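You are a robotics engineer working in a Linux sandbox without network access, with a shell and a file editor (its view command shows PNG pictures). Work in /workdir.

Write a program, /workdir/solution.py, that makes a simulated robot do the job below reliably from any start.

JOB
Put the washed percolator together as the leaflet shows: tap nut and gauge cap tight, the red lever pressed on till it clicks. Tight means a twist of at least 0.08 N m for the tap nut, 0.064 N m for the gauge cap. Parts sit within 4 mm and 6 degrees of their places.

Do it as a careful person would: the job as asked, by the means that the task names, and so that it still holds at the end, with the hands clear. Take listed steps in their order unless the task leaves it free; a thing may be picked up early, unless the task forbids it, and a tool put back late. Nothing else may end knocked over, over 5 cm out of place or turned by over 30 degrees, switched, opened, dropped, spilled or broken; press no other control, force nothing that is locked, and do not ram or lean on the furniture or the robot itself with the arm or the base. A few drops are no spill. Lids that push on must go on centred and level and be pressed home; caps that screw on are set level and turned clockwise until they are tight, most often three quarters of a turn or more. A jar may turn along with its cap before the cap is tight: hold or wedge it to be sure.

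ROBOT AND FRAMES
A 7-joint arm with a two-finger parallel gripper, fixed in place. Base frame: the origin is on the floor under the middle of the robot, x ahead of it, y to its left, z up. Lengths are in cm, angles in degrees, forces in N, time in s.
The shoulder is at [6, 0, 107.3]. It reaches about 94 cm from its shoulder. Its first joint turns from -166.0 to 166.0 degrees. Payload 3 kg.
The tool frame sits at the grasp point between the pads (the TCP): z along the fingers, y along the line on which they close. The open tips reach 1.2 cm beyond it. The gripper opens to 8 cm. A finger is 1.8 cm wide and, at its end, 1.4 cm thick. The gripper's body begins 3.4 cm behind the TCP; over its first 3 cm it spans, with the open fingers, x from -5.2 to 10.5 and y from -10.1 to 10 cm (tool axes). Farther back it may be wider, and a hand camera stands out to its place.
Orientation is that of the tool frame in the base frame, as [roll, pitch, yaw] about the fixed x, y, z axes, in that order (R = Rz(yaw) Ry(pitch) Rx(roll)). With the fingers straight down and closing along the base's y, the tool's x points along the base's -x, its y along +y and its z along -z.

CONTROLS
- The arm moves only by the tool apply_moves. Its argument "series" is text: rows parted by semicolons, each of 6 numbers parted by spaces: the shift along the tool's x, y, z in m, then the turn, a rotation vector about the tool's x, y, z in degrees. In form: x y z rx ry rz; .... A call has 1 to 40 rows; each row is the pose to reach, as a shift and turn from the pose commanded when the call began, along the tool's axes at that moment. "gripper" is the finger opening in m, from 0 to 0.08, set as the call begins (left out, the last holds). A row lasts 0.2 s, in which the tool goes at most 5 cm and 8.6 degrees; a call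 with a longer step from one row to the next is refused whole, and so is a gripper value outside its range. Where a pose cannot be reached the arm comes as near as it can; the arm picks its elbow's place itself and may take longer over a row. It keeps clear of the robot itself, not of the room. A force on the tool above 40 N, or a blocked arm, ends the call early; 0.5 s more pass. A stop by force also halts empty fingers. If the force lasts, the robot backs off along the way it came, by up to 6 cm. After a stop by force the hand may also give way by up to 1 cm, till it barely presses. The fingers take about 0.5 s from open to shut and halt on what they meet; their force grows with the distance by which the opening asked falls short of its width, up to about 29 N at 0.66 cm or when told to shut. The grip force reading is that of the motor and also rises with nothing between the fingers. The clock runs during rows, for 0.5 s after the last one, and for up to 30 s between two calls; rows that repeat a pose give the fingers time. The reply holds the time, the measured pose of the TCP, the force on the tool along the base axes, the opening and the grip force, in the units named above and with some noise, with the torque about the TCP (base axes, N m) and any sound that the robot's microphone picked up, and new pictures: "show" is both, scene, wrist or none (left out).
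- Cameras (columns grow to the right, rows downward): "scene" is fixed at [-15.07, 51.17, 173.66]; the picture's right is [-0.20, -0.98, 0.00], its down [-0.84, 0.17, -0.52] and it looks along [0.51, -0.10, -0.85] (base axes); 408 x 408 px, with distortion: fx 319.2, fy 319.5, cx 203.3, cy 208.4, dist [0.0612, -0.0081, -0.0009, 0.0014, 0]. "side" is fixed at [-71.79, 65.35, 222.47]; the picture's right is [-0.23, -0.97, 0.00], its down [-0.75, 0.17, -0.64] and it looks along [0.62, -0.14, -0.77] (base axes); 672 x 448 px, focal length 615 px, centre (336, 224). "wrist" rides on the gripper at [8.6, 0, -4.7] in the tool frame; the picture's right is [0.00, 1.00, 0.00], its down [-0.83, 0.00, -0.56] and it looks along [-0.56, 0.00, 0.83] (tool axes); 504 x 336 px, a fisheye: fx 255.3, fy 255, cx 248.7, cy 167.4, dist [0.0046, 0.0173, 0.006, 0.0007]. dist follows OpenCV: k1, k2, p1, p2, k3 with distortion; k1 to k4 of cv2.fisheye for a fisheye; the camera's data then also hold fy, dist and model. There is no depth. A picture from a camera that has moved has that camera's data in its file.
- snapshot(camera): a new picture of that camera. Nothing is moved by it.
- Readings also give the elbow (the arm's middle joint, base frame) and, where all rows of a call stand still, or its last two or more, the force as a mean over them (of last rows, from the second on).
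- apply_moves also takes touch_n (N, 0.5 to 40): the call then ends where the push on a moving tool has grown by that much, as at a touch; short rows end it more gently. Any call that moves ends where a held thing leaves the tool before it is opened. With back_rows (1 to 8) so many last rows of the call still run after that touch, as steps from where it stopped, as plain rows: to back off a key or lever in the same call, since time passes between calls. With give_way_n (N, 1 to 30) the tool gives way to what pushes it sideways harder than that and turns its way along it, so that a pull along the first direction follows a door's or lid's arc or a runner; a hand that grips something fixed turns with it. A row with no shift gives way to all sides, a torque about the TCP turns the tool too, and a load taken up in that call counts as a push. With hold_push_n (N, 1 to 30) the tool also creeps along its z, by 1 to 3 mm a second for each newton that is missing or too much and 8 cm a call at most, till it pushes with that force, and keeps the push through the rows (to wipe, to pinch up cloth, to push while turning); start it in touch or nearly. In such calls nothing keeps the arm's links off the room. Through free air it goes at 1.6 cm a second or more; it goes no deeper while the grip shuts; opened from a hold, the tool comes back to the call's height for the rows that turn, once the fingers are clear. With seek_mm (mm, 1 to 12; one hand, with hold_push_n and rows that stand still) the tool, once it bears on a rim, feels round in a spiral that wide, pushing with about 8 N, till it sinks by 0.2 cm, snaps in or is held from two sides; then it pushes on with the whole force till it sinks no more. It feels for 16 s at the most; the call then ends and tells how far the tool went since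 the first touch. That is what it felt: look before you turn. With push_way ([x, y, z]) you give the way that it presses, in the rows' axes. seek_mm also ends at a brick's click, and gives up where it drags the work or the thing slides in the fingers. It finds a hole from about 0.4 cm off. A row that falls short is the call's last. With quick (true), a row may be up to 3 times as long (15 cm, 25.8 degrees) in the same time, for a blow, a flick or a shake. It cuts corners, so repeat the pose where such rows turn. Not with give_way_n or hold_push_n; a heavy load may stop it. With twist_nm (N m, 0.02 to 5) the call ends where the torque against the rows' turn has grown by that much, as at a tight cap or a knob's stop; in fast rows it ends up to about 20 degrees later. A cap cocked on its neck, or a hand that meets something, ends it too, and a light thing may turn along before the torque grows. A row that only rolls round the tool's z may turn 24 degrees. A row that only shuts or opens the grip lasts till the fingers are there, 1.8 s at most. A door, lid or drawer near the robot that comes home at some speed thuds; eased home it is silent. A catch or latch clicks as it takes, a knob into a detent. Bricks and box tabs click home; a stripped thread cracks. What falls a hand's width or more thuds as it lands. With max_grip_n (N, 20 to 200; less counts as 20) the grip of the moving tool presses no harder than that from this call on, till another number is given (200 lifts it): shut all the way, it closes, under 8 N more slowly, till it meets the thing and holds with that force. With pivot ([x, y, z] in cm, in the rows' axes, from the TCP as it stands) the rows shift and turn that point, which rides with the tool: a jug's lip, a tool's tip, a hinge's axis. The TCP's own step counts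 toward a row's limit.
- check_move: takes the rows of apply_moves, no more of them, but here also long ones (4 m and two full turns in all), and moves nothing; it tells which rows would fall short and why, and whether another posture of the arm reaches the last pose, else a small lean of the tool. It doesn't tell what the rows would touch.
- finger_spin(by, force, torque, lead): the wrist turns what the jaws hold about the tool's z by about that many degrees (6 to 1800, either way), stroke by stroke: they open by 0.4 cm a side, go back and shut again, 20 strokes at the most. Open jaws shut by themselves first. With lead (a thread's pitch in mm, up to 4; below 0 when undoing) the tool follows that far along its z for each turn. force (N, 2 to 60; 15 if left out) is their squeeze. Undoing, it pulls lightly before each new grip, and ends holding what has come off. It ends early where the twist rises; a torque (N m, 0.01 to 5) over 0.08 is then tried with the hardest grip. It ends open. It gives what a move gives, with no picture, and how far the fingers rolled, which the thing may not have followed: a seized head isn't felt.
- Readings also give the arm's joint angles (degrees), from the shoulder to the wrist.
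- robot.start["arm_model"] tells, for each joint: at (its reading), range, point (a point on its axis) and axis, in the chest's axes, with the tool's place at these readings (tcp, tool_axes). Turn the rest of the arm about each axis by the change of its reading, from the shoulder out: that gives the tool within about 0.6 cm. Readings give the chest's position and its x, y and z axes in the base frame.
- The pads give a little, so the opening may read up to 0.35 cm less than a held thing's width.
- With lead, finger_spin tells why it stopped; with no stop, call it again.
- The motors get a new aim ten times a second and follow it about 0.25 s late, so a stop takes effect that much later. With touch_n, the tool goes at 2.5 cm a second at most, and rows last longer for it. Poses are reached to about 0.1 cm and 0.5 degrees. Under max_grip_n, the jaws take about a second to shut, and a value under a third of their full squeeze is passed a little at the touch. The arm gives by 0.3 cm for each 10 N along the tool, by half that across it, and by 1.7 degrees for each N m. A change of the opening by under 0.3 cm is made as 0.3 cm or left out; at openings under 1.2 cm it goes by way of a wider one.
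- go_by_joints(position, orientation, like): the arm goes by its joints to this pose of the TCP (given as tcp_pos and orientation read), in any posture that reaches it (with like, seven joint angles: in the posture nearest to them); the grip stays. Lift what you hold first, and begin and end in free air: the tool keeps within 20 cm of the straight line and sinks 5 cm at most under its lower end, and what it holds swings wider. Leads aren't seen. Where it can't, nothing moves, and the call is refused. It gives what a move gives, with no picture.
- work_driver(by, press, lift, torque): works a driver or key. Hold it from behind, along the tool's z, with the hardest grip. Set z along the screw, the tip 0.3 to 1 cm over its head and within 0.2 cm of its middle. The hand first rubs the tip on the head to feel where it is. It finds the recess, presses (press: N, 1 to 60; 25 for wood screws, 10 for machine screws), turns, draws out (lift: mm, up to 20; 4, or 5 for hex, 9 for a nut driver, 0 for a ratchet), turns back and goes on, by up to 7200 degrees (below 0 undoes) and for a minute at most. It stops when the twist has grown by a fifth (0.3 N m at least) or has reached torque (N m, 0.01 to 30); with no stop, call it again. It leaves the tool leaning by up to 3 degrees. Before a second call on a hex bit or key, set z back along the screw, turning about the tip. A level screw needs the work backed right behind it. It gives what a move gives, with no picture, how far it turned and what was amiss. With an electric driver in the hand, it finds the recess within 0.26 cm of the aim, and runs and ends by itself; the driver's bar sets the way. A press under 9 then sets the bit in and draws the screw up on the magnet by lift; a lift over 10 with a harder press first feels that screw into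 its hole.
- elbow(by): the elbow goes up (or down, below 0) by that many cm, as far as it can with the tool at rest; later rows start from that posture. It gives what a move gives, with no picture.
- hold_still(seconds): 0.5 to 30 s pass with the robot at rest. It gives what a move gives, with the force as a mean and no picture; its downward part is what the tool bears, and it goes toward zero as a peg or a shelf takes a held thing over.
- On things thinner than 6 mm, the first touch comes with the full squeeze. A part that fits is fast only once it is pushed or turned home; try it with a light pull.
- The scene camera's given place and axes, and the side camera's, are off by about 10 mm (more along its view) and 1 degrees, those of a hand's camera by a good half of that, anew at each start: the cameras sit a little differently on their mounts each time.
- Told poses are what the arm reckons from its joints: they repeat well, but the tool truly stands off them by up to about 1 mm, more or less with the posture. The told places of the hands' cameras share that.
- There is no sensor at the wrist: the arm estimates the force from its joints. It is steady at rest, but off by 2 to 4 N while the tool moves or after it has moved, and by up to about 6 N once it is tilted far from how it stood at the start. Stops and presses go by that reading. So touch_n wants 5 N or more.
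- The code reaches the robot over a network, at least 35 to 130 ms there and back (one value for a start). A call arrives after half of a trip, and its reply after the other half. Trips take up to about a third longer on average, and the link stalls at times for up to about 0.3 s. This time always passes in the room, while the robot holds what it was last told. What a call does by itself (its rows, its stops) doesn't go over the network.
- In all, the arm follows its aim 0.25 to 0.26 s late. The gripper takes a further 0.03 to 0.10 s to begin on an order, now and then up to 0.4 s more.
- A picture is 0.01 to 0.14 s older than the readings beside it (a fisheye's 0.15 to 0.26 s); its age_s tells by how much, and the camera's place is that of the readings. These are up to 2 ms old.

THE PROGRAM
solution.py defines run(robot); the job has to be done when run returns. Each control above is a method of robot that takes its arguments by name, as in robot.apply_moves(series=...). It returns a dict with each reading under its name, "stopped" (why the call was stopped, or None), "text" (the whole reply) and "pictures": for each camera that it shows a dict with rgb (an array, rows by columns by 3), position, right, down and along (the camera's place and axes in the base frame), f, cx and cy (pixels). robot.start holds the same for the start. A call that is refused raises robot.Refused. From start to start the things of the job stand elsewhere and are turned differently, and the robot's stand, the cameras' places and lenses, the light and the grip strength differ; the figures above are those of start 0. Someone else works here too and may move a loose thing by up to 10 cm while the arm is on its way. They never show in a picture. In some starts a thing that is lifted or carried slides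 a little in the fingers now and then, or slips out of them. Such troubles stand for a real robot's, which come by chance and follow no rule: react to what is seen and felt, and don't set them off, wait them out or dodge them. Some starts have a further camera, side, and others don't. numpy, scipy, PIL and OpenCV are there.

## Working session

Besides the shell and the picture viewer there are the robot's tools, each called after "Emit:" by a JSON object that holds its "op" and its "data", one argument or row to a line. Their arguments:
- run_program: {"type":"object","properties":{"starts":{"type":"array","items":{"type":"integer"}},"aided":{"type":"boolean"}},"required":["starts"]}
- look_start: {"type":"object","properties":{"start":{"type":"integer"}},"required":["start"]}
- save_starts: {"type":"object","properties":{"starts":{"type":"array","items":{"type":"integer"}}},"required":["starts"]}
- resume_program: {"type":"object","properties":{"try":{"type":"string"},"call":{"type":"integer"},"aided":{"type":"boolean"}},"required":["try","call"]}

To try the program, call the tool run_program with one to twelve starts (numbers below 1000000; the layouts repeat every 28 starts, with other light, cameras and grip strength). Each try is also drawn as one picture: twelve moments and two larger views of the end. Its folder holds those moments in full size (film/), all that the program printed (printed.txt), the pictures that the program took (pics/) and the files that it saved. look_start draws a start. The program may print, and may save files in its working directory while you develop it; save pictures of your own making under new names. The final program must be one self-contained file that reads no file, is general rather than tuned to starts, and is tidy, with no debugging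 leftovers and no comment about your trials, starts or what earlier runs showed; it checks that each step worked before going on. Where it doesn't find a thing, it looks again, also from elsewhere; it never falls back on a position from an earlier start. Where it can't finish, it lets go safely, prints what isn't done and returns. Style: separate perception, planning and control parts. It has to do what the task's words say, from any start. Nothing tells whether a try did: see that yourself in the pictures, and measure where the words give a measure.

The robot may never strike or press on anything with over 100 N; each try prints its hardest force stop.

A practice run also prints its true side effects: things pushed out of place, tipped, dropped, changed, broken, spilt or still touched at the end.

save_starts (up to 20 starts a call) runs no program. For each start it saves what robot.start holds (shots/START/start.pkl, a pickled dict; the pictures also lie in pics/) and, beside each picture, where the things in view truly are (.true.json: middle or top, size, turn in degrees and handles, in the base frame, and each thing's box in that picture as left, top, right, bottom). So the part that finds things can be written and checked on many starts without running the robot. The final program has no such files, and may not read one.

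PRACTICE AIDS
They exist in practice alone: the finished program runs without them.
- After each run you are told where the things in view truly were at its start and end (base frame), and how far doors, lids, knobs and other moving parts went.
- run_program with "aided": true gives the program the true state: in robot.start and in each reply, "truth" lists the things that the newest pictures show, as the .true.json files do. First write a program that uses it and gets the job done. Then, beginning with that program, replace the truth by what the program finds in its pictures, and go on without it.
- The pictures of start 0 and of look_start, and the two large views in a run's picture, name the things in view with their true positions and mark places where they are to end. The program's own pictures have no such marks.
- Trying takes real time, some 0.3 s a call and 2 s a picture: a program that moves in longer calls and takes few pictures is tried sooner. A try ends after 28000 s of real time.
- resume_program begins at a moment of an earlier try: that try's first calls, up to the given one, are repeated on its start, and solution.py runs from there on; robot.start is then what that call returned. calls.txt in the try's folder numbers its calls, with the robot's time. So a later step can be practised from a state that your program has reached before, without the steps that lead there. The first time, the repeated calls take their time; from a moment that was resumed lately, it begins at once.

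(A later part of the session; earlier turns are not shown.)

```bash
cd /workdir && cat src/d_planning.py && cat src/f_eye.py
```

```text
# ======================================================================================
# Planning: arm model, free space and routes
# ======================================================================================

LINKS = np.array([[6, 0, 107.3], [0, 0, 0], [0, 0, 31.6], [8.25, 0, 0], [-8.25, 0, 38.4],
                  [0, 0, 0], [-8.8, 0, 20.7]])
SHOULDER, EASY_REACH, FAR_REACH = LINKS[0], 70.0, 76.0
CEILING = TABLE_Z + 56    # the hand goes no higher just to get out of a cramped posture
STRETCHED = 29.0    # the elbow's angle where the arm is all but straight
JOINT_MIN = np.array([-164.0, -99, -164, 18, -164, -33, -209])
JOINT_MAX = np.array([164.0, 99, 164, 174, 164, 179, 119])

# Balls (x, y, z, radius) that cover the arm, by the number of the joint that carries them.
LINK_BALLS = {
    3: np.array([[0, 0, 0, 7.5], [-8.25, 0, 10, 6.5]]),
    4: np.array([[0, 4.5, 0, 5.5], [0, 8, 0, 5.2], [0, 8.5, -6, 4], [0, 7.5, -11, 4],
                 [0, 4, -16, 5.2], [0, 0, -21, 6], [0, 0, -26, 6]]),
    5: np.array([[0, 0, 0, 5.4], [-4.4, 0, 0, 5], [-8.8, 0, -4, 5.2], [-8.8, 0, 1.5, 5]]),
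    6: np.array([[0, 0, -13.7, 4.8], [0, -4.5, -12.7, 3], [0, -7.2, -12.2, 2.5]]),
}
HAND_BALLS = np.array(
    [[x, y, -5.0, 1.6] for x in (-1.6, 0, 1.6) for y in np.linspace(-8.6, 8.6, 13)]
    + [[x, y, -8.4, 1.6] for x in (-1.6, 1.6) for y in np.linspace(-8.6, 8.6, 7)]
    + [[x, y, z, r] for y in (-1.1, 1.1) for x, z, r in
       ((-4.5, -5.1, 0.8), (-4.5, -7, 0.8), (8.3, -5.4, 1.1), (9.9, -7.4, 1.2), (6.5, -6.5, 1.3))])
FINGER_BALLS = np.array([[x, y, z, 0.6] for x in (-0.5, 0.5) for y in (0.5, 1.0) for z in (0.8, -0.1)]
                        + [[0, 0.9, -0.8, 1.0], [0, 1.35, -1.8, 1.1], [0, 1.7, -3.1, 1.2]])
NO_LOAD = np.zeros((0, 4))
LINK_MARGIN, HAND_MARGIN, JOINT_MARGIN = 0.9, 0.25, 4.0


def joint_frames(q):
    """Place and axes of each joint's frame for postures q (..., 7); the last is the tool's."""
    p, R, frames = 0, np.broadcast_to(np.eye(3), q.shape[:-1] + (3, 3)), []
    for i, link in enumerate(LINKS):
        p = p + R @ link
        R = R @ spin(2 - i % 2, q[..., i])
        frames.append((p, R))
    return frames


def postures(pose, step=2.0):
    """All postures that reach a pose, sampled along the last joint's range."""
    q7 = np.arange(JOINT_MIN[6], JOINT_MAX[6], step)
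    R6 = pose.R @ spin(2, -q7)
    reach = pose.p - R6 @ LINKS[6] - SHOULDER
    upper, fore = LINKS[2] + LINKS[3], LINKS[4]
    with np.errstate(invalid="ignore"):
        bend = np.arccos((norm(reach) ** 2 - upper @ upper - fore @ fore)
                         / (2 * norm(upper) * norm(fore)))
        q4 = np.degrees(np.arctan2(upper[0], upper[2]) - np.arctan2(fore[0], fore[2]) + bend)
        in_fore, in_wrist = spin(1, -q4) @ upper + fore, np.einsum("nji,nj->ni", R6, reach)
        roll = np.degrees(np.arcsin(-in_wrist[:, 1] / in_fore[:, 0]))
    found = []
    for q5 in (roll, 180 - roll):
        q6 = np.degrees(np.arctan2(in_fore[:, 0] * np.cos(np.radians(q5)), in_fore[:, 2])
                        - np.arctan2(in_wrist[:, 0], in_wrist[:, 2]))
        M = R6 @ spin(1, -q6) @ spin(2, -q5) @ spin(1, -q4)
        for s in (1, -1):
            q1, q3 = azimuth(s * M[:, :, 2]), azimuth(s * M[:, 2] * [-1, 1, 1])
            q2 = s * np.degrees(np.arccos(np.clip(M[:, 2, 2], -1, 1)))
            found.append(np.stack([q1, q2, q3, q4, q5, q6, q7], 1))
    q = np.concatenate(found)
    q = (q[np.isfinite(q).all(1)] - JOINT_MIN) % 360 + JOINT_MIN
    return q[joint_room(q) > JOINT_MARGIN]


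def joint_room(q):
    return np.minimum(q - JOINT_MIN, JOINT_MAX - q).min(-1)


def awkwardness(q):
    """Grows as the elbow leaves the top, the shoulder twists or a joint nears its end."""
    frames = joint_frames(q)
    reach, elbow = unit(frames[4][0] - SHOULDER), frames[3][0] - SHOULDER
    side = unit(np.cross(UP, reach))
    swivel = np.degrees(np.arctan2((elbow * side).sum(-1), (elbow * np.cross(reach, side)).sum(-1)))
    return (np.abs(swivel) / 30) ** 2 + (q[..., 2] / 70) ** 2 + 5 * np.maximum(0, 1 - joint_room(q) / 28) ** 2


def follow(q, poses):
    """How postures q (n, 7) change as the tool follows the poses by least joint motion.

    Returns the postures (poses, n, 7) and whether each kept up smoothly.
    """
    trail, smooth = [], np.ones(len(q), bool)
    for pose in poses:
        before = q
        for _ in range(3):
            q = np.where(np.arange(7) == 3, np.maximum(q, STRETCHED), q)
            frames = joint_frames(q)
            p, R = frames[-1]
            axes = np.stack([F[:, :, 2 - i % 2] for i, (_, F) in enumerate(frames)], 1)
            arms = np.stack([p - origin for origin, _ in frames], 1) / 100
            J = np.concatenate([np.cross(axes, arms), axes], 2)
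            error = np.concatenate([(pose.p - p) / 100,
                                    np.cross(R, pose.R, axisa=1, axisb=0).sum(1) / 2], 1)
            gain = np.linalg.solve(J.transpose(0, 2, 1) @ J + 1e-5 * np.eye(6), error[..., None])
            step = np.degrees((J @ gain)[..., 0])
            q = q + step / np.maximum(1, np.abs(step).max(1, keepdims=True) / 18)
        smooth &= (norm(error) < 0.002) & (np.abs(q - before).max(1) < 25)
        trail.append(q)
    return np.array(trail), smooth


def steps_for(length, turn, step, turn_step):
    """Shares of a way, in rows that start and end gently."""
    needed, count = max(length / step, turn / turn_step), 1
    while True:
        k = np.arange(count)
        sizes = np.minimum(1, np.minimum(k + 1, count - k) / 2.5)
        if sizes.sum() >= needed:
            return np.cumsum(sizes) / sizes.sum()
        count += 1


def line(a, b, step=3.0, turn_step=8.0):
    """Poses along the straight way from a to b, without a."""
    turn = to_rotvec(a.R.T @ b.R)
    return [Pose(a.p + t * (b.p - a.p), a.R @ from_rotvec(t * turn))
            for t in steps_for(norm(b.p - a.p), norm(turn), step, turn_step)]


def polyline(a, stations):
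    return [pose for u, v in zip([a, *stations], stations) for pose in line(u, v)]


def arc(a, b, long_way=False, step=4.2, turn_step=8.0):
    """Poses from a to b round the shoulder; the hand turns the short or the long way."""
    (ra, za), (rb, zb) = [(norm((x.p - SHOULDER)[:2]), x.p[2]) for x in (a, b)]
    start = azimuth(a.p - SHOULDER)
    sweep = wrap(azimuth(b.p - SHOULDER) - start)
    turn = to_rotvec(a.R.T @ spin(2, -sweep) @ b.R)
    if long_way:
        turn = turn - 360 * unit(turn)
    length = norm([np.radians(sweep) * max(ra, rb), rb - ra, zb - za])
    return [Pose(at_height(SHOULDER + (ra + t * (rb - ra)) * heading(start + t * sweep),
                           za + t * (zb - za)),
                 spin(2, t * sweep) @ a.R @ from_rotvec(t * turn))
            for t in steps_for(length, norm(turn) + abs(sweep), step, turn_step)]


class Space:
    """The table top, the upright, maybe hollow, posts (x, y, inner, outer, top) on it,
    and the poses at which the hand has had no luck."""

    def __init__(self, floor, posts=(), unlucky=()):
        self.floor, self.posts, self.unlucky = floor, np.array(posts, float).reshape(-1, 5), unlucky

    def failures_at(self, hand):
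        return sum(norm(x.p - hand.p) < 1.5 and norm(to_rotvec(x.R.T @ hand.R)) < 20 for x in self.unlucky)

    def gap(self, p, R, balls, floor=True):
        """The least gap of balls that ride on frames p (..., 3), R (..., 3, 3)."""
        centres = balls[:, :3] @ np.swapaxes(R, -1, -2) + p[..., None, :]
        x, y, z = (centres[..., k, None] for k in range(3))
        px, py, inner, outer, top = self.posts.T
        distance = np.hypot(x - px, y - py)
        across, above = np.maximum(distance - outer, np.where(inner > 0, inner - distance, -9)), z - top
        gap = (np.hypot(np.maximum(across, 0), np.maximum(above, 0))
               + np.minimum(np.maximum(across, above), 0)).min(-1, initial=99.0)
        if floor:
            gap = np.minimum(gap, centres[..., 2] - self.floor)
        return (gap - balls[:, 3]).min(-1, initial=99.0)

    def hand_gap(self, p, R, opening):
        finger = FINGER_BALLS + [0, opening / 2, 0, 0]
        fingers = np.concatenate([finger, finger * [1, -1, 1, 1]])
        return np.minimum(self.gap(p, R, HAND_BALLS) - HAND_MARGIN, self.gap(p, R, fingers, False))

    def link_gap(self, q):
        frames = joint_frames(q)
        return np.min([self.gap(*frames[i], balls) for i, balls in LINK_BALLS.items()], 0) - LINK_MARGIN

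    def way_gap(self, poses, opening, load=NO_LOAD):
        """The least gap of the hand and its load at these poses."""
        p, R = np.array([x.p for x in poses]), np.array([x.R for x in poses])
        return min(self.hand_gap(p, R, opening).min(), self.gap(p, R, load).min())


def hardship(trail, space, slack=0.0):
    """A cost for each trail of postures (steps, n, 7); infinite where it isn't free."""
    gap = space.link_gap(trail).min(0)
    cost = awkwardness(trail).max(0) + np.maximum(0, 3 - gap)
    return np.where((gap > -slack) & (joint_room(trail).min(0) > JOINT_MARGIN - 6 * slack), cost, np.inf)


def strain(q, poses, space, slack=0.0):
    """The cost of following the poses from each of the postures q."""
    trail, smooth = follow(q, poses)
    return np.where(smooth, hardship(trail, space, slack), np.inf)


def best_posture(stations, space, near=None, count=40):
    """The posture at the first station from which the others are passed best, and its cost."""
    q = postures(stations[0])
    q = q[awkwardness(q) < 14]
    if not len(q):
        return None, np.inf
    q = q[::1 + len(q) // count]
    cost = strain(q, [stations[0], *polyline(stations[0], stations[1:])], space)
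    best = np.argmin(cost if near is None else cost + np.abs(q - near).max(1) / 150)
    return q[best], cost[best]


@dataclass
class Route:
    """Legs of rows, then maybe a move by the joints to a (pose, posture) and rows to the goal."""
    legs: list
    goal: Pose
    by_joints: tuple = None


def above(pose, height):
    """A pose raised to a height, and drawn in where the arm would have to stretch for that."""
    wrist = pose.p - LINKS[6, 2] * pose.axis - SHOULDER
    way, rise = at_height(wrist, 0), height - pose.p[2]
    reach = np.clip(norm(wrist), EASY_REACH, max(FAR_REACH, norm(wrist) - 0.3 * rise))
    room = np.sqrt(max(reach ** 2 - (wrist[2] + rise) ** 2, 0))
    return pose.raised(rise).shifted(unit(way) * min(0, room - norm(way)))


def swings(q, rise, stations, space, opening, load, limit):
    """Yields the route, if it is free, that rises by rows and goes by the joints to the stations."""
    if np.isfinite(strain(q[None], rise, space, slack=0.6)[0]):
        lifted = follow(q[None], rise)[0][-1, 0]
        posture, cost = best_posture(stations, space, lifted, count=200)
        if cost < limit:
            swing = np.linspace(lifted, posture, 25)
            poses = [Pose(*x) for x in zip(*joint_frames(swing)[-1])]
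            room = np.clip(space.way_gap(poses[:1], opening, load) - 0.2, 0.5, 2)
            if space.way_gap(poses, opening, load) > room and space.link_gap(swing).min() > 0.5:
                yield Route([rise], stations[1], (stations[0], posture))


def routes(q, start, stations, space, opening, load, allowance=0):
    """Yields routes to the first station after which the others can be passed, lowest first.

    With an allowance the arm may arrive in a worse posture, and goes by rows alone.
    """
    goal, onward = stations[0], polyline(stations[0], stations[1:])
    limit = best_posture(stations, space)[1] + 1.5 + allowance
    top = max(min(start.p[2], CEILING), goal.p[2])
    for height in (None, top, top + 3, top + 7, top + 12, top + 18, top + 26, top + 34):
        a, b = [x if height is None else above(x, height) for x in (start, goal)]
        rise, sink = line(start, a), line(b, goal)
        if space.way_gap(rise + sink, opening, load) < min(0.4, space.way_gap([start, goal], opening, load) - 0.1):
            continue
        for long_way in (False, True):
            across = arc(a, b, long_way)
            if space.way_gap(across, opening, load) < 0.6:
                continue
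            trail, smooth = follow(q[None], rise + across + sink)
            if (smooth[0] and np.isfinite(hardship(trail, space)[0])
                    and strain(trail[-1], [goal, *onward], space)[0] < limit):
                yield Route([leg for leg in (rise, across, sink) if len(leg) > 1 or leg is across], goal)
        if height is not None and not allowance:
            yield from swings(q, rise, [b, *stations], space, opening, load, limit)


def ways_out(q, start, space, opening, load):
    """Yields routes from a cramped posture to an easy one higher up."""
    turns = [start.R] + [hand_pose(AXIS, azimuth(SHOULDER - start.p) + turn).R for turn in (0, 60, -60)]
    for limit, lift, height, R in product((1.5, 8), (10, 5, 2, 0), (18, 30), turns):
        goal = above(Pose(start.p, R), min(start.p[2] + height, CEILING))
        yield from swings(q, line(start, above(start, start.p[2] + lift)), [goal, goal], space, opening, load, limit)


# ======================================================================================
# Control: looking
# ======================================================================================


def calibration_poses(pot):
    """Hand poses round the pot, rolled and leant so that the camera's mount shows in the pictures."""
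    return [pot @ hand_pose(p, facing, lean) for p, facing, lean in (
        ((7, 0, 37.6), -90, 0), ((7, 0, 37.6), 0, 0), ((7, 0, 37.6), 90, 0), ((15, 0, 31.6), 50, 0),
        ((15, 0, 31.6), -50, 0), ((9.9, -11.2, 32.3), -80, 20), ((4.9, 0, 36), 0, -30))]


class Eye:
    """Takes the hand camera to where it sees things, and keeps the scene up to date."""

    def __init__(self, robot, arm, scene):
        self.robot, self.arm, self.scene = robot, arm, scene
        self.calibration, self.mount = Calibration(), None

    def view(self):
        picture = self.robot.snapshot(camera="wrist")["pictures"]["wrist"]
        view = View(picture, self.arm.pose, self.arm.width, self.calibration)
        self.mount = view.hand.inverse() @ view.camera
        return view

    def views_from(self, hands, space):
        """Views from those of the hand poses that the arm can get to."""
        views = []
        for hand in hands:
            if self.arm.reach([hand], space):
                views.append(self.view())
        return views

    def survey(self):
        """Finds the pot from high up and calibrates the camera on it."""
        scene, high = self.scene, Space(TABLE_Z + RIM_Z + 4.5)
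        self.arm.rows(line(self.arm.pose, above(self.arm.pose, max(high.floor + 12, self.arm.pose.p[2]))))
        for way in (25, -15, 65, 5, 45):
            self.calibration = Calibration()
            views = self.views_from([hand_pose(at_height(SHOULDER + 42 * heading(way), 122), way + 180)], high)
            rough = views and find_pot(views[0], scene.with_parts(POT_FITTINGS))
            if rough:
                views += self.views_from(calibration_poses(rough), Space(rough.p[2] + RIM_Z + 2.5))
                self.calibration, pot, quality = calibrate(views, scene.with_parts(POT), rough)
                if len(views) >= 6 and quality > SURE + 0.05 * (not scene.pot):
                    self.mount = views[0].hand.inverse() @ views[0].told @ self.calibration.correction
                    return scene.move_pot(pot)
        raise Trouble("the percolator was not found")

    def look(self, target, distance, lean=0, turns=(40, -40), part=None, bare=False):
        """Views of a target, maybe on a part, from the robot's side of it, turned by these angles."""
        space, screen, views = self.scene.space(), self.scene.screen(without=part), []
        for turn in turns:
            options = viewpoints(self.mount, target, distance, azimuth(SHOULDER - target) + turn, lean, screen)
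            option = cheapest(options, space, self.arm.width, self.arm.q, room=1.5)
            views += self.views_from(option.stations if option else [], space)
        return views if bare else [view.past(screen) for view in views]

    def overview(self, side, turns=(35, -35)):
        """Views of the table on one side of the pot, and its middle and reach."""
        middle, reach, distance = SIDES[side]
        centre = self.scene.pot(np.array(middle) + UP)
        return self.look(centre, distance, -15 if side == LEFT else 0, turns), centre, reach

    def take_stock(self):
        """Notes where the parts are, the wide ones first, so that the arm can keep clear of them."""
        for side in (LEFT, RIGHT):
            views, centre, reach = self.overview(side)
            for part in sorted(PARTS, key=lambda part: -part.radius):
                if part.side == side:
                    found = search(part, views, self.scene.open_spots(part, centre, reach, 0.4))
                    if found and found[0].quality > SURE:
                        self.scene.poses[part] = found[0].pose
        for part in PARTS:
            if part not in self.scene.poses:
                self.locate(part)
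        tube = self.scene.poses[TUBE]
        if tube.tilt < 10:
            self.scene.fixtures.append((*tube.p[:2], 0, HOLDER_RADIUS, tube.p[2] + HOLDER_HEIGHT))

    def guesses(self, part):
        """Where a loose part may be: where it was, else wherever new views suggest."""
        scene = self.scene
        if part in scene.poses:
            scene.last_seen[part] = scene.poses[part].p
            yield scene.poses[part]
            del scene.poses[part]
        for turns, side in product(((35, -35), (0, 90, -90)), (None, part.side, FRONT, -part.side)):
            if side is not None:
                views, centre, reach = self.overview(side, turns)
            elif part in scene.last_seen:
                centre, reach = at_height(scene.last_seen[part], scene.table + 1), 16
                views = self.look(centre, part.distance + 12, turns=turns)
            else:
                continue
            found = search(part, views, self.scene.open_spots(part, centre, reach, 0.4))
            while found and found[0].quality > LIKELY:
                best = found[0].pose
                self.scene.poses[part] = best
                yield best
                del self.scene.poses[part]
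                found = [s for s in found if level_distance(s.pose(part.middle), best(part.middle)) > 2]

    def locate(self, part):
        """The pose of a loose part, from close by."""
        for guess in self.guesses(part):
            middle = guess(part.middle)
            views = self.look(middle, part.distance, part=part)
            if len(views) < 2:
                views += self.look(middle, part.distance, turns=(0, 90, -90), part=part)
            spots = grid(at_height(middle, self.scene.table), 1.6, 0.2, (0, TRAY_FLOOR))
            found = views and best_first([sight(part, guess, views), *search(part, views, spots)])
            if found and found[0].quality > (FAIR if part is STEM else SURE):
                pose = found[0].pose
                if part is CAP and pose.tilt > 45:
                    pose = self.open_end_down(part, pose)
                self.scene.poses[part] = pose = squared(part, pose)
                return pose
        raise Trouble(f"the {part.name} was not found")

    def open_end_down(self, part, pose):
        """The pose of a lying part whose ends look alike from above, with its foot at the open one."""
        hollow = []
        for z, way in ((0, -pose.axis), (part.length, pose.axis)):
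            end = pose(z * UP)
            views = self.look(end, part.distance, 20, [azimuth(way) - azimuth(SHOULDER - end)])
            hollow.append(hollowness(part, pose, z, views[0]) if views else 0.15)
        return pose if hollow[0] > hollow[1] else turned_over(part, pose)

    def confirm(self, part, pose):
        """The part's pose as the camera sees it from here, just before it is taken."""
        view = self.view().past(self.scene.screen(without=part))
        seen = refine(part.shape, pose, [view], (0.15, 0.15, 0.02, 0.01, 0.01, 0.01), Pose(pose.p))
        if agreement(part.shape, seen, [view], part.tint, 0.25) < LIKELY - 0.1:
            raise Trouble(f"the {part.name} is no longer where it was")
        return seen

    def on_seat(self, part):
        """The pose of a part that was let go on its seat, or None if it isn't there."""
        scene, (entry, _, home) = self.scene, part.heights
        for again in (False, True):
            seat = Pose(scene.seat(part, home), scene.pot.R)
            views = self.look(seat(part.length * UP), part.distance, part=part, bare=True)
            if not views:
                raise Trouble("there is no view of its seat")
            pot = follow_pot(scene.pot, [view.past(part.shape.moved(seat)) for view in views])
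            scene.move_pot(pot or scene.pot)
            seat, screen = Pose(scene.seat(part, home), seat.R), scene.assembly()
            found = search_seat(part, [view.past(screen) for view in views], seat, min(entry - home + 1, 9))
            if found.quality > (CLEAR if part.wide else LIKELY):
                scene.poses[part] = found.pose
                return found.pose
            if pot or again:
                break
            self.survey()
        scene.poses.pop(part, None)
        scene.last_seen.setdefault(part, seat.p)
        return None
```

```bash
cd /workdir && cat src/e_arm.py && cat src/d_zgrasps.py
```

```text
# ======================================================================================
# Control: the arm
# ======================================================================================


class Arm:
    """Moves the hand and keeps its latest readings."""

    def __init__(self, robot):
        self.robot, self.load, self.clicks = robot, NO_LOAD, 0
        self.note(robot.start)

    def note(self, reply):
        turn = Rotation.from_euler("xyz", reply["orientation"], degrees=True)
        self.pose = Pose(reply["tcp_pos"], turn.as_matrix())
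        self.q = np.array(reply["joint angles"], float)
        self.width = reply["grip_width"]
        self.stopped = reply["stopped"] or ""
        self.clicks += "snap" in reply["text"]

    def rows(self, poses, **options):
        """Runs rows through the poses; tells whether all of them ran without a stop."""
        base = self.pose
        while poses:
            batch, poses = poses[:40], poses[40:]
            steps = [base.inverse() @ pose for pose in batch]
            series = "; ".join(" ".join(f"{x:.5f}" for x in (*s.p / 100, *to_rotvec(s.R)))
                               for s in steps)
            self.note(self.robot.apply_moves(series=series, **options))
            base = batch[-1]
            if "left the tool" in self.stopped:
                raise Trouble("a part slipped out of the fingers")
            if self.stopped or norm(self.pose.p - base.p) > 2.5:
                return False
        return True

    def run(self, *legs, **options):
        """Goes along the legs through free air, resting for a row after each."""
        if not self.rows([pose for leg in legs for pose in leg + leg[-1:]], **options):
            raise Trouble(f"a move ended early ({self.stopped or 'out of reach'})")

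    def go(self, goal, step=3.0, **options):
        self.run(line(self.pose, goal, step), **options)

    def settle(self, goal):
        """Takes out what the arm is still off a pose close by."""
        for _ in range(3):
            off = self.pose.inverse() @ goal
            if norm(off.p) < 0.04 and norm(to_rotvec(off.R)) < 0.3:
                return
            self.run(line(self.pose, goal))

    def feel(self, goal, force, slow=0.0):
        """Goes to a goal until a touch; tells how far it is off.

        The first `slow` cm and the last piece of the way are gone very gently.
        """
        way = goal.p - self.pose.p
        first = min(slow, norm(way))
        a, b = (Pose(self.pose.p + gone * unit(way), goal.R) for gone in (first, max(first, norm(way) - 1.2)))
        self.rows(line(self.pose, a, 0.2) + line(a, b, 0.45) + line(b, goal, 0.2), touch_n=force)
        return norm(goal.p - self.pose.p)

    def jaws(self, opening):
        self.rows([self.pose], gripper=float(np.clip(opening, 0, 8)) / 100)

    def take(self, routes):
        """Goes along the first of the routes that the robot doesn't refuse; tells if there was one."""
        for route in routes:
            self.run(*route.legs)
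            if route.by_joints:
                pose, posture = route.by_joints
                angles = Rotation.from_matrix(pose.R).as_euler("xyz", degrees=True)
                try:
                    self.note(self.robot.go_by_joints(position=pose.p.tolist(), orientation=angles.tolist(),
                                                      like=posture.tolist()))
                except self.robot.Refused:
                    return False
                if self.stopped:
                    raise Trouble(f"a move by the joints ended early ({self.stopped})")
                self.go(route.goal)
            return True
        return False

    def reach(self, stations, space):
        """Goes to the first station, in a posture from which the others can be passed, if it can."""
        if not np.isfinite(best_posture(stations, space)[1]):
            return False
        for allowance in (0, 3, 0, 7, 0, 20):
            if self.take(routes(self.q, self.pose, stations, space, self.width, self.load, allowance)):
                return True
            if allowance:
                self.take(ways_out(self.q, self.pose, space, self.width, self.load))
        return False

    def travel(self, stations, space):
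        if not self.reach(stations, space):
            raise Trouble("there is no free way to the place")


# ======================================================================================
# Planning: what is known of the table, where to look from, and how to take and set a part
# ======================================================================================

LEFT, FRONT, RIGHT = 1, 0, -1
# For each side of the pot: its middle in the pot's frame, its reach, and the camera's distance.
SIDES = {LEFT: ((11, -31, 0), 26, 34), FRONT: ((14, 0, 0), 22, 36), RIGHT: ((-2, 32, 0), 30, 40)}
# Posts in the pot's frame: wall, tap and its pipe, gauge and its bracket, handles, and the
# stretch of table with the leaflet, which the arm stays out of.
POT_POSTS = np.array([(0, 0, 9.7, 10.1, RIM_Z), (*TAP[:2], 0, 1.65, TAP_Z), (13.5, 0, 0, 1.5, 11.4),
                      (*GAUGE[:2], 0, 1.2, RIM_Z), (*(0.83 * GAUGE[:2]), 0, 1.2, RIM_Z - 0.6),
                      *((x, y, 0, 1.9, 22.5) for x in (-2.2, 0, 2.2) for y in (-12.2, 12.2)),
                      (-52, -31, 0, 32, 34)])
FINGER_TIP = 1.2    # how far the pads reach past the TCP
STROKE = 44.0    # the hand turns this far beside the pot's wall


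def balls(part):
    """Balls (x, y, z, radius) that cover a part, in its own frame."""
    cover = []
    for bottom, top, radius in part.bulk:
        size = min(radius, 1.1)
        ends = np.clip([bottom + size / 2, top - size / 2], bottom, top)
        for z in np.linspace(*ends, int((top - bottom) / 1.5) + 2):
            rim = (radius - size) * (spokes(0)[::2 if radius > 3 else 7] if radius > size else AXIS[None])
            cover += [(x, y, z, size) for x, y, _ in rim]
    return np.array(cover)


def moved_balls(cover, pose):
    return np.column_stack([pose(cover[:, :3]), cover[:, 3]])


def posts_of(part, pose):
    """Posts that cover a part at a pose."""
    if pose.tilt < 5:
        return [(*pose(top * UP)[:2], 0, radius, pose.p[2] + top) for _, top, radius in part.bulk]
    return [(x, y, 0, radius, z + radius) for x, y, z, radius in moved_balls(balls(part), pose)]


class Scene:
    """Where the pot and the parts were last seen, and which parts are fitted."""

    def __init__(self):
        self.pot, self.held = None, None
        self.poses, self.last_seen, self.fitted, self.fixtures, self.unlucky = {}, {}, [], [], []

    @property
    def table(self):
        return self.pot.p[2]

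    @property
    def front(self):
        return azimuth(self.pot.R[:, 0])

    def move_pot(self, pot):
        for part in self.fitted:
            self.poses[part] = pot @ self.pot.inverse() @ self.poses[part]
        self.pot = pot

    def seat(self, part, height):
        """The place of a part's foot at a height on its way home."""
        if part in (BASKET, PLATE):
            return at_height(self.poses[STEM](STEM.length * UP), self.table + height)
        return self.pot(part.site + height * UP)

    def near_seat(self, part):
        """Whether a part was last seen up by its seat, or was lost where it may have fallen on it."""
        place, reach = (self.poses[part].p, 10) if part in self.poses else (self.last_seen.get(part, SHOULDER), 25)
        return place[2] > self.table + 5 and level_distance(place, self.pot(part.site)) < reach

    def sits_right(self, part, pose):
        """Whether a part is home; on the tap and the gauge, which guide it, its height tells most."""
        off = pose(part.middle) - part.middle - self.seat(part, part.heights[2])
        return norm(off[:2]) < (0.5 if part.site.any() else 0.35) and abs(off[2]) < 0.3 and pose.tilt < 4

    def with_parts(self, shape):
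        """A shape in the pot's frame together with the parts that are fitted."""
        return sum((part.shape.moved(self.pot.inverse() @ self.poses[part]) for part in self.fitted), shape)

    def assembly(self):
        return self.with_parts(POT).moved(self.pot)

    def screen(self, without=None):
        """What may hide a part: the pot with all that is on it, and the wide loose parts."""
        return sum((part.shape.moved(pose) for part, pose in self.poses.items()
                    if part.wide and part is not without and part not in self.fitted), self.assembly())

    def open_spots(self, part, centre, reach, step):
        """Spots at the heights of table and tray that neither the pot nor another part takes."""
        spots = grid(at_height(centre, self.table), reach, step, (0, TRAY_FLOOR))
        free = level_distance(spots, self.pot.p) > 10
        for other, pose in self.poses.items():
            if other.radius > part.radius and pose.tilt < 30:
                free &= level_distance(spots, pose.p) > other.radius
        return spots[free]

    def space(self, without=None):
        posts = [(*self.pot([x, y, 0])[:2], inner, outer, self.table + top)
                 for x, y, inner, outer, top in POT_POSTS] + self.fixtures
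        posts += [post for part, pose in self.poses.items() if part is not without for post in posts_of(part, pose)]
        unseen = [part.length for part in PARTS if part not in self.poses and part is not self.held]
        return Space(self.table + TRAY_LIP + max(unseen, default=0), posts, self.unlucky)


@dataclass
class Option:
    """Stations for the hand, which works at the second, and what speaks against them."""
    penalty: float
    stations: list
    span: float = 0    # the part's width between the fingers, where it isn't the usual one
    snug: float = 0    # by how much the fingers open less, and the hand needs less room, in a tight place
    posture: np.ndarray = None

    def opening(self, usual):
        return (self.span + PLAY if self.span else usual) - self.snug

    @property
    def hand(self):
        return self.stations[1]


def cheapest(options, space, opening, near, room=0.0, limit=16.0):
    """The option that hand and arm pass best, with its whole cost as its penalty; or None."""
    best = None
    for option in sorted(options, key=lambda option: option.penalty):
        if option.penalty > limit - 0.5:
            break
        way = [option.stations[0], *polyline(option.stations[0], option.stations[1:])]
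        gap = space.way_gap(way, option.opening(opening)) + option.snug
        if gap > room:
            q, cost = best_posture(option.stations, space, near)
            if q is not None:
                cost += option.penalty + max(0, room + 1 - gap) + np.abs(q - near).max() / 200
                cost += 2 * max(map(space.failures_at, option.stations))
                if cost < limit:
                    best, limit = replace(option, penalty=cost, posture=q), cost
    return best


def viewpoints(mount, target, distance, facing, lean, screen):
    """Hand poses from which the camera looks at a target that the screen doesn't hide."""
    for extra, more_lean, turn in product((0, 3, 6, 10, 15), (0, 15, -15, 30, -30), (0, -20, 20, -45, 45)):
        hand = hand_pose(AXIS, facing + turn, lean + more_lean)
        hand = hand.shifted(target - (hand @ mount)((distance + extra) * UP))
        camera = hand @ mount
        if screen.entry(camera.p, camera.axis) > distance + extra - 2:
            yield Option(extra / 3 + abs(more_lean) / 20 + abs(turn) / 20, [hand])


def approach(hand, penalty, **more):
    """Comes in along the fingers, and leaves straight up."""
    return Option(penalty, [hand.shifted(-4.5 * hand.axis).raised(1 + hand.axis[2]), hand, hand.raised(5)], **more)


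def standing_holds(part, pose, max_lean, keyed):
    """Lists of ways to take a standing part, the deeper the better; all in one list give the same hold."""
    facings = range(0, 360, 15 if part.round else 180 if keyed else 90)
    for lean in (0, -5, 5, -10, 10, -15, 15, -22, 22, -30, 30, -37, 37, -45, 45):
        depths = np.arange(0, part.shank + 0.1, 0.6) if abs(lean) <= max_lean else ()
        for depth in depths:
            hands = [pose @ hand_pose((part.grip_z - depth) * UP, facing, lean) for facing in facings]
            yield [approach(hand, abs(lean) / 8 + 2.5 * (part.shank - depth)) for hand in hands]
        if 22 <= abs(lean) <= max_lean:
            hands = [pose @ hand_pose((part.grip_z + 0.25) * UP, facing, lean) for facing in facings]
            yield [approach(hand.shifted(-0.5 * hand.axis), abs(lean) / 8 + 2.5 * part.shank + 2) for hand in hands]


def far_holds(part, pose):
    """Closely spaced ways to take a slim standing part by its very top, for an outstretched arm."""
    top, inward = pose((part.grip_z + 0.25) * UP), azimuth(SHOULDER - pose.p)
    for lean in range(25, 62, 3) if part.max_lean >= 30 else ():
        hands = [hand_pose(top, inward + turn, lean) for turn in range(-60, 61, 5)]
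        yield [approach(hand.shifted(-0.5 * hand.axis), lean / 20) for hand in hands]


def rim_holds(part, pose, pot):
    """Ways to pinch the tip of a part that leans on the pot's wall, with the hand down on the rim."""
    way = azimuth(pose(part.length * UP) - pot.p)
    for turn in (0, -5, 5, -10, 10):
        stations = [hand_pose(pot.p + radius * heading(way) + (RIM_Z + z) * UP, way + 180 + turn, 4)
                    for radius, z in ((7.9, -2.1), (8.3, -3.5), (6.8, 1.5))]
        yield [Option(abs(turn) / 2, stations, snug=0.6)]


def end_holds(part, pose):
    """Ways to take a lying part from its top end, leaning far enough to stand it up."""
    point = pose((part.grip_z - part.shank) * UP)
    point[2] = max(point[2], part.lowest(pose) + 1.65)
    for lean in (52, 48, 44):
        yield [approach(hand_pose(point, azimuth(-pose.axis), -lean), (52 - lean) / 8)]


def turned_over(part, pose):
    return pose @ Pose(part.length * UP, spin(1, 180))


def straddle(point, R, width, floor, penalty):
    """Yields the way, if it is deep enough, to come down with the fingers on both sides of a point."""
    up, opening = unit(UP - R[2, 1] * R[:, 1]), width + PLAY
    tips = point[2] + FINGER_TIP * R[2, 2] - 0.7 * abs(R[2, 0]) - (opening / 2 + 1.4) * abs(R[2, 1])
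    hand = Pose(point + max(0, floor + 0.25 - tips) * up, R)
    if norm(hand.p - point) < 1.05:
        yield Option(penalty, [hand.shifted(4.5 * up), hand, hand.raised(5)], span=width)


def waist_holds(part, pose, skews=(0,), rolls=(0,)):
    """Ways to take a lying part from above: across its axis, or by both faces of its foot or of all of it."""
    way, floor, itself = azimuth(pose.axis), part.lowest(pose), Space(0, posts_of(part, pose))
    span, short = (part.bulk[0][1], 2.0) if part is STEM else (part.length, 0)
    dip = from_rotvec((pose.tilt - 90) * heading(way + 90))
    for lean, turn, skew in product((0, -20, 15, -30, 25, -40, 32, -48), (0, 180), skews):
        penalty, holds = (abs(lean) + abs(skew)) / 10, []
        for (rank, (z, width)), roll in product(enumerate(part.waists), rolls):
            R = from_rotvec(roll * heading(way)) @ hand_pose(AXIS, way + turn + skew, lean).R
            holds += straddle(pose(z * UP), R, width, floor, penalty + rank / 2 + abs(roll) / 10)
        yield from ([hold] for hold in holds if itself.gap(hold.hand.p, hold.hand.R, HAND_BALLS) > 0)
        if span < 6:
            R = dip @ hand_pose(AXIS, way + turn + skew + 90, lean).R
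            yield from ([hold] for hold in straddle(pose(span / 2 * UP) - short * R[:, 2], R, span, floor, penalty + 3))


def placing(grip, foot, facing, ease=0.0):
    """The hand's pose that stands a held part on its foot, short of upright by `ease`."""
    R = spin(2, facing - facing_of(grip.inverse())) @ grip.R.T @ spin(1, ease)
    return Pose(foot - R @ grip.p, R)


def seat_facings(part):
    """How the hand may be turned from the pot's front as it works on a part's seat."""
    return {NUT: [STROKE / 2], LEVER: [0, 180]}.get(part, range(0, 360, 15))


def retakes(scene, part, pose):
    """Ways to take hold of a part again that stands on its seat."""
    for facing in seat_facings(part):
        yield approach(hand_pose(pose(part.grip_z * UP), scene.front + facing), 0)


def seatings(scene, part, grip):
    """Ways to bring a held part down on its seat."""
    entry, release, _ = part.heights
    for drop, facing in product(np.arange(0, part.max_drop + 0.1, 0.3), seat_facings(part)):
        hand = placing(grip, scene.seat(part, release + drop), scene.front + facing)
        stations = [hand.raised(max(entry, 0 if part.site.any() else RIM_Z - 1) + 3 - release - drop), hand]
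        if part is NUT:
            stations.append(Pose(hand.p, hand.R @ spin(2, STROKE)).raised(-0.7))
        yield Option(2 * drop, stations + stations[:1])


def standings(part, grip, spots):
    """Ways to stand a held part on one of the spots; a squat one rights itself from a tilt."""
    leans = angle_between(-grip.axis, UP) > 30 and part.length < 6
    for (rank, spot), facing, ease in product(enumerate(spots), range(0, 360, 30), (0, 4, 8, 12) if leans else (0,)):
        hand = placing(grip, spot, facing, ease)
        hand = hand.raised(spot[2] - part.lowest(hand @ grip))
        yield Option(rank / 8 + ease / 3, [hand.raised(4), hand, hand.shifted(-4 * hand.axis).raised(1)])


def beds(part, spots, space, near):
    """Poses on the spots in which a part has room to lie and can be taken by its end, with their costs."""
    for (rank, spot), way in product(enumerate(spots[:4]), range(0, 360, 30 if part.length < 6 else 15)):
        R = spin(2, way) @ spin(1, part.lying[0][0])
        rest = Pose(spot + part.resting(R), R)
        if space.gap(rest.p, R, balls(part), floor=False) > 0.5:
            after = cheapest(sum(end_holds(part, rest), []), space, part.opening, near, limit=8)
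            if after:
                yield spot, way, rank / 8 + after.penalty


def layings(part, pose, grip, beds):
    """Ways to lay a part that was taken at a pose on one of the beds."""
    for spot, way, cost in beds:
        R = spin(2, way - azimuth(pose.axis)) @ pose.R
        hand = Pose(spot + part.resting(R), R) @ grip.inverse()
        yield Option(cost, [hand.raised(4), hand, hand.raised(4)])


def plan_transfer(part, pose, holds, places, space, near, limit=24.0):
    """The best pair of options to take a part with one of the holds and to set it; or None."""
    best = None
    for options in sorted(holds, key=lambda options: options[0].penalty):
        take = cheapest(options, space, part.opening, near, limit=min(limit, 16))
        put = take and cheapest(places(take.hand.inverse() @ pose), space, take.opening(part.opening),
                                take.posture, limit=limit - take.penalty)
        if put:
            best, limit = (take, put), take.penalty + put.penalty
    return best
```

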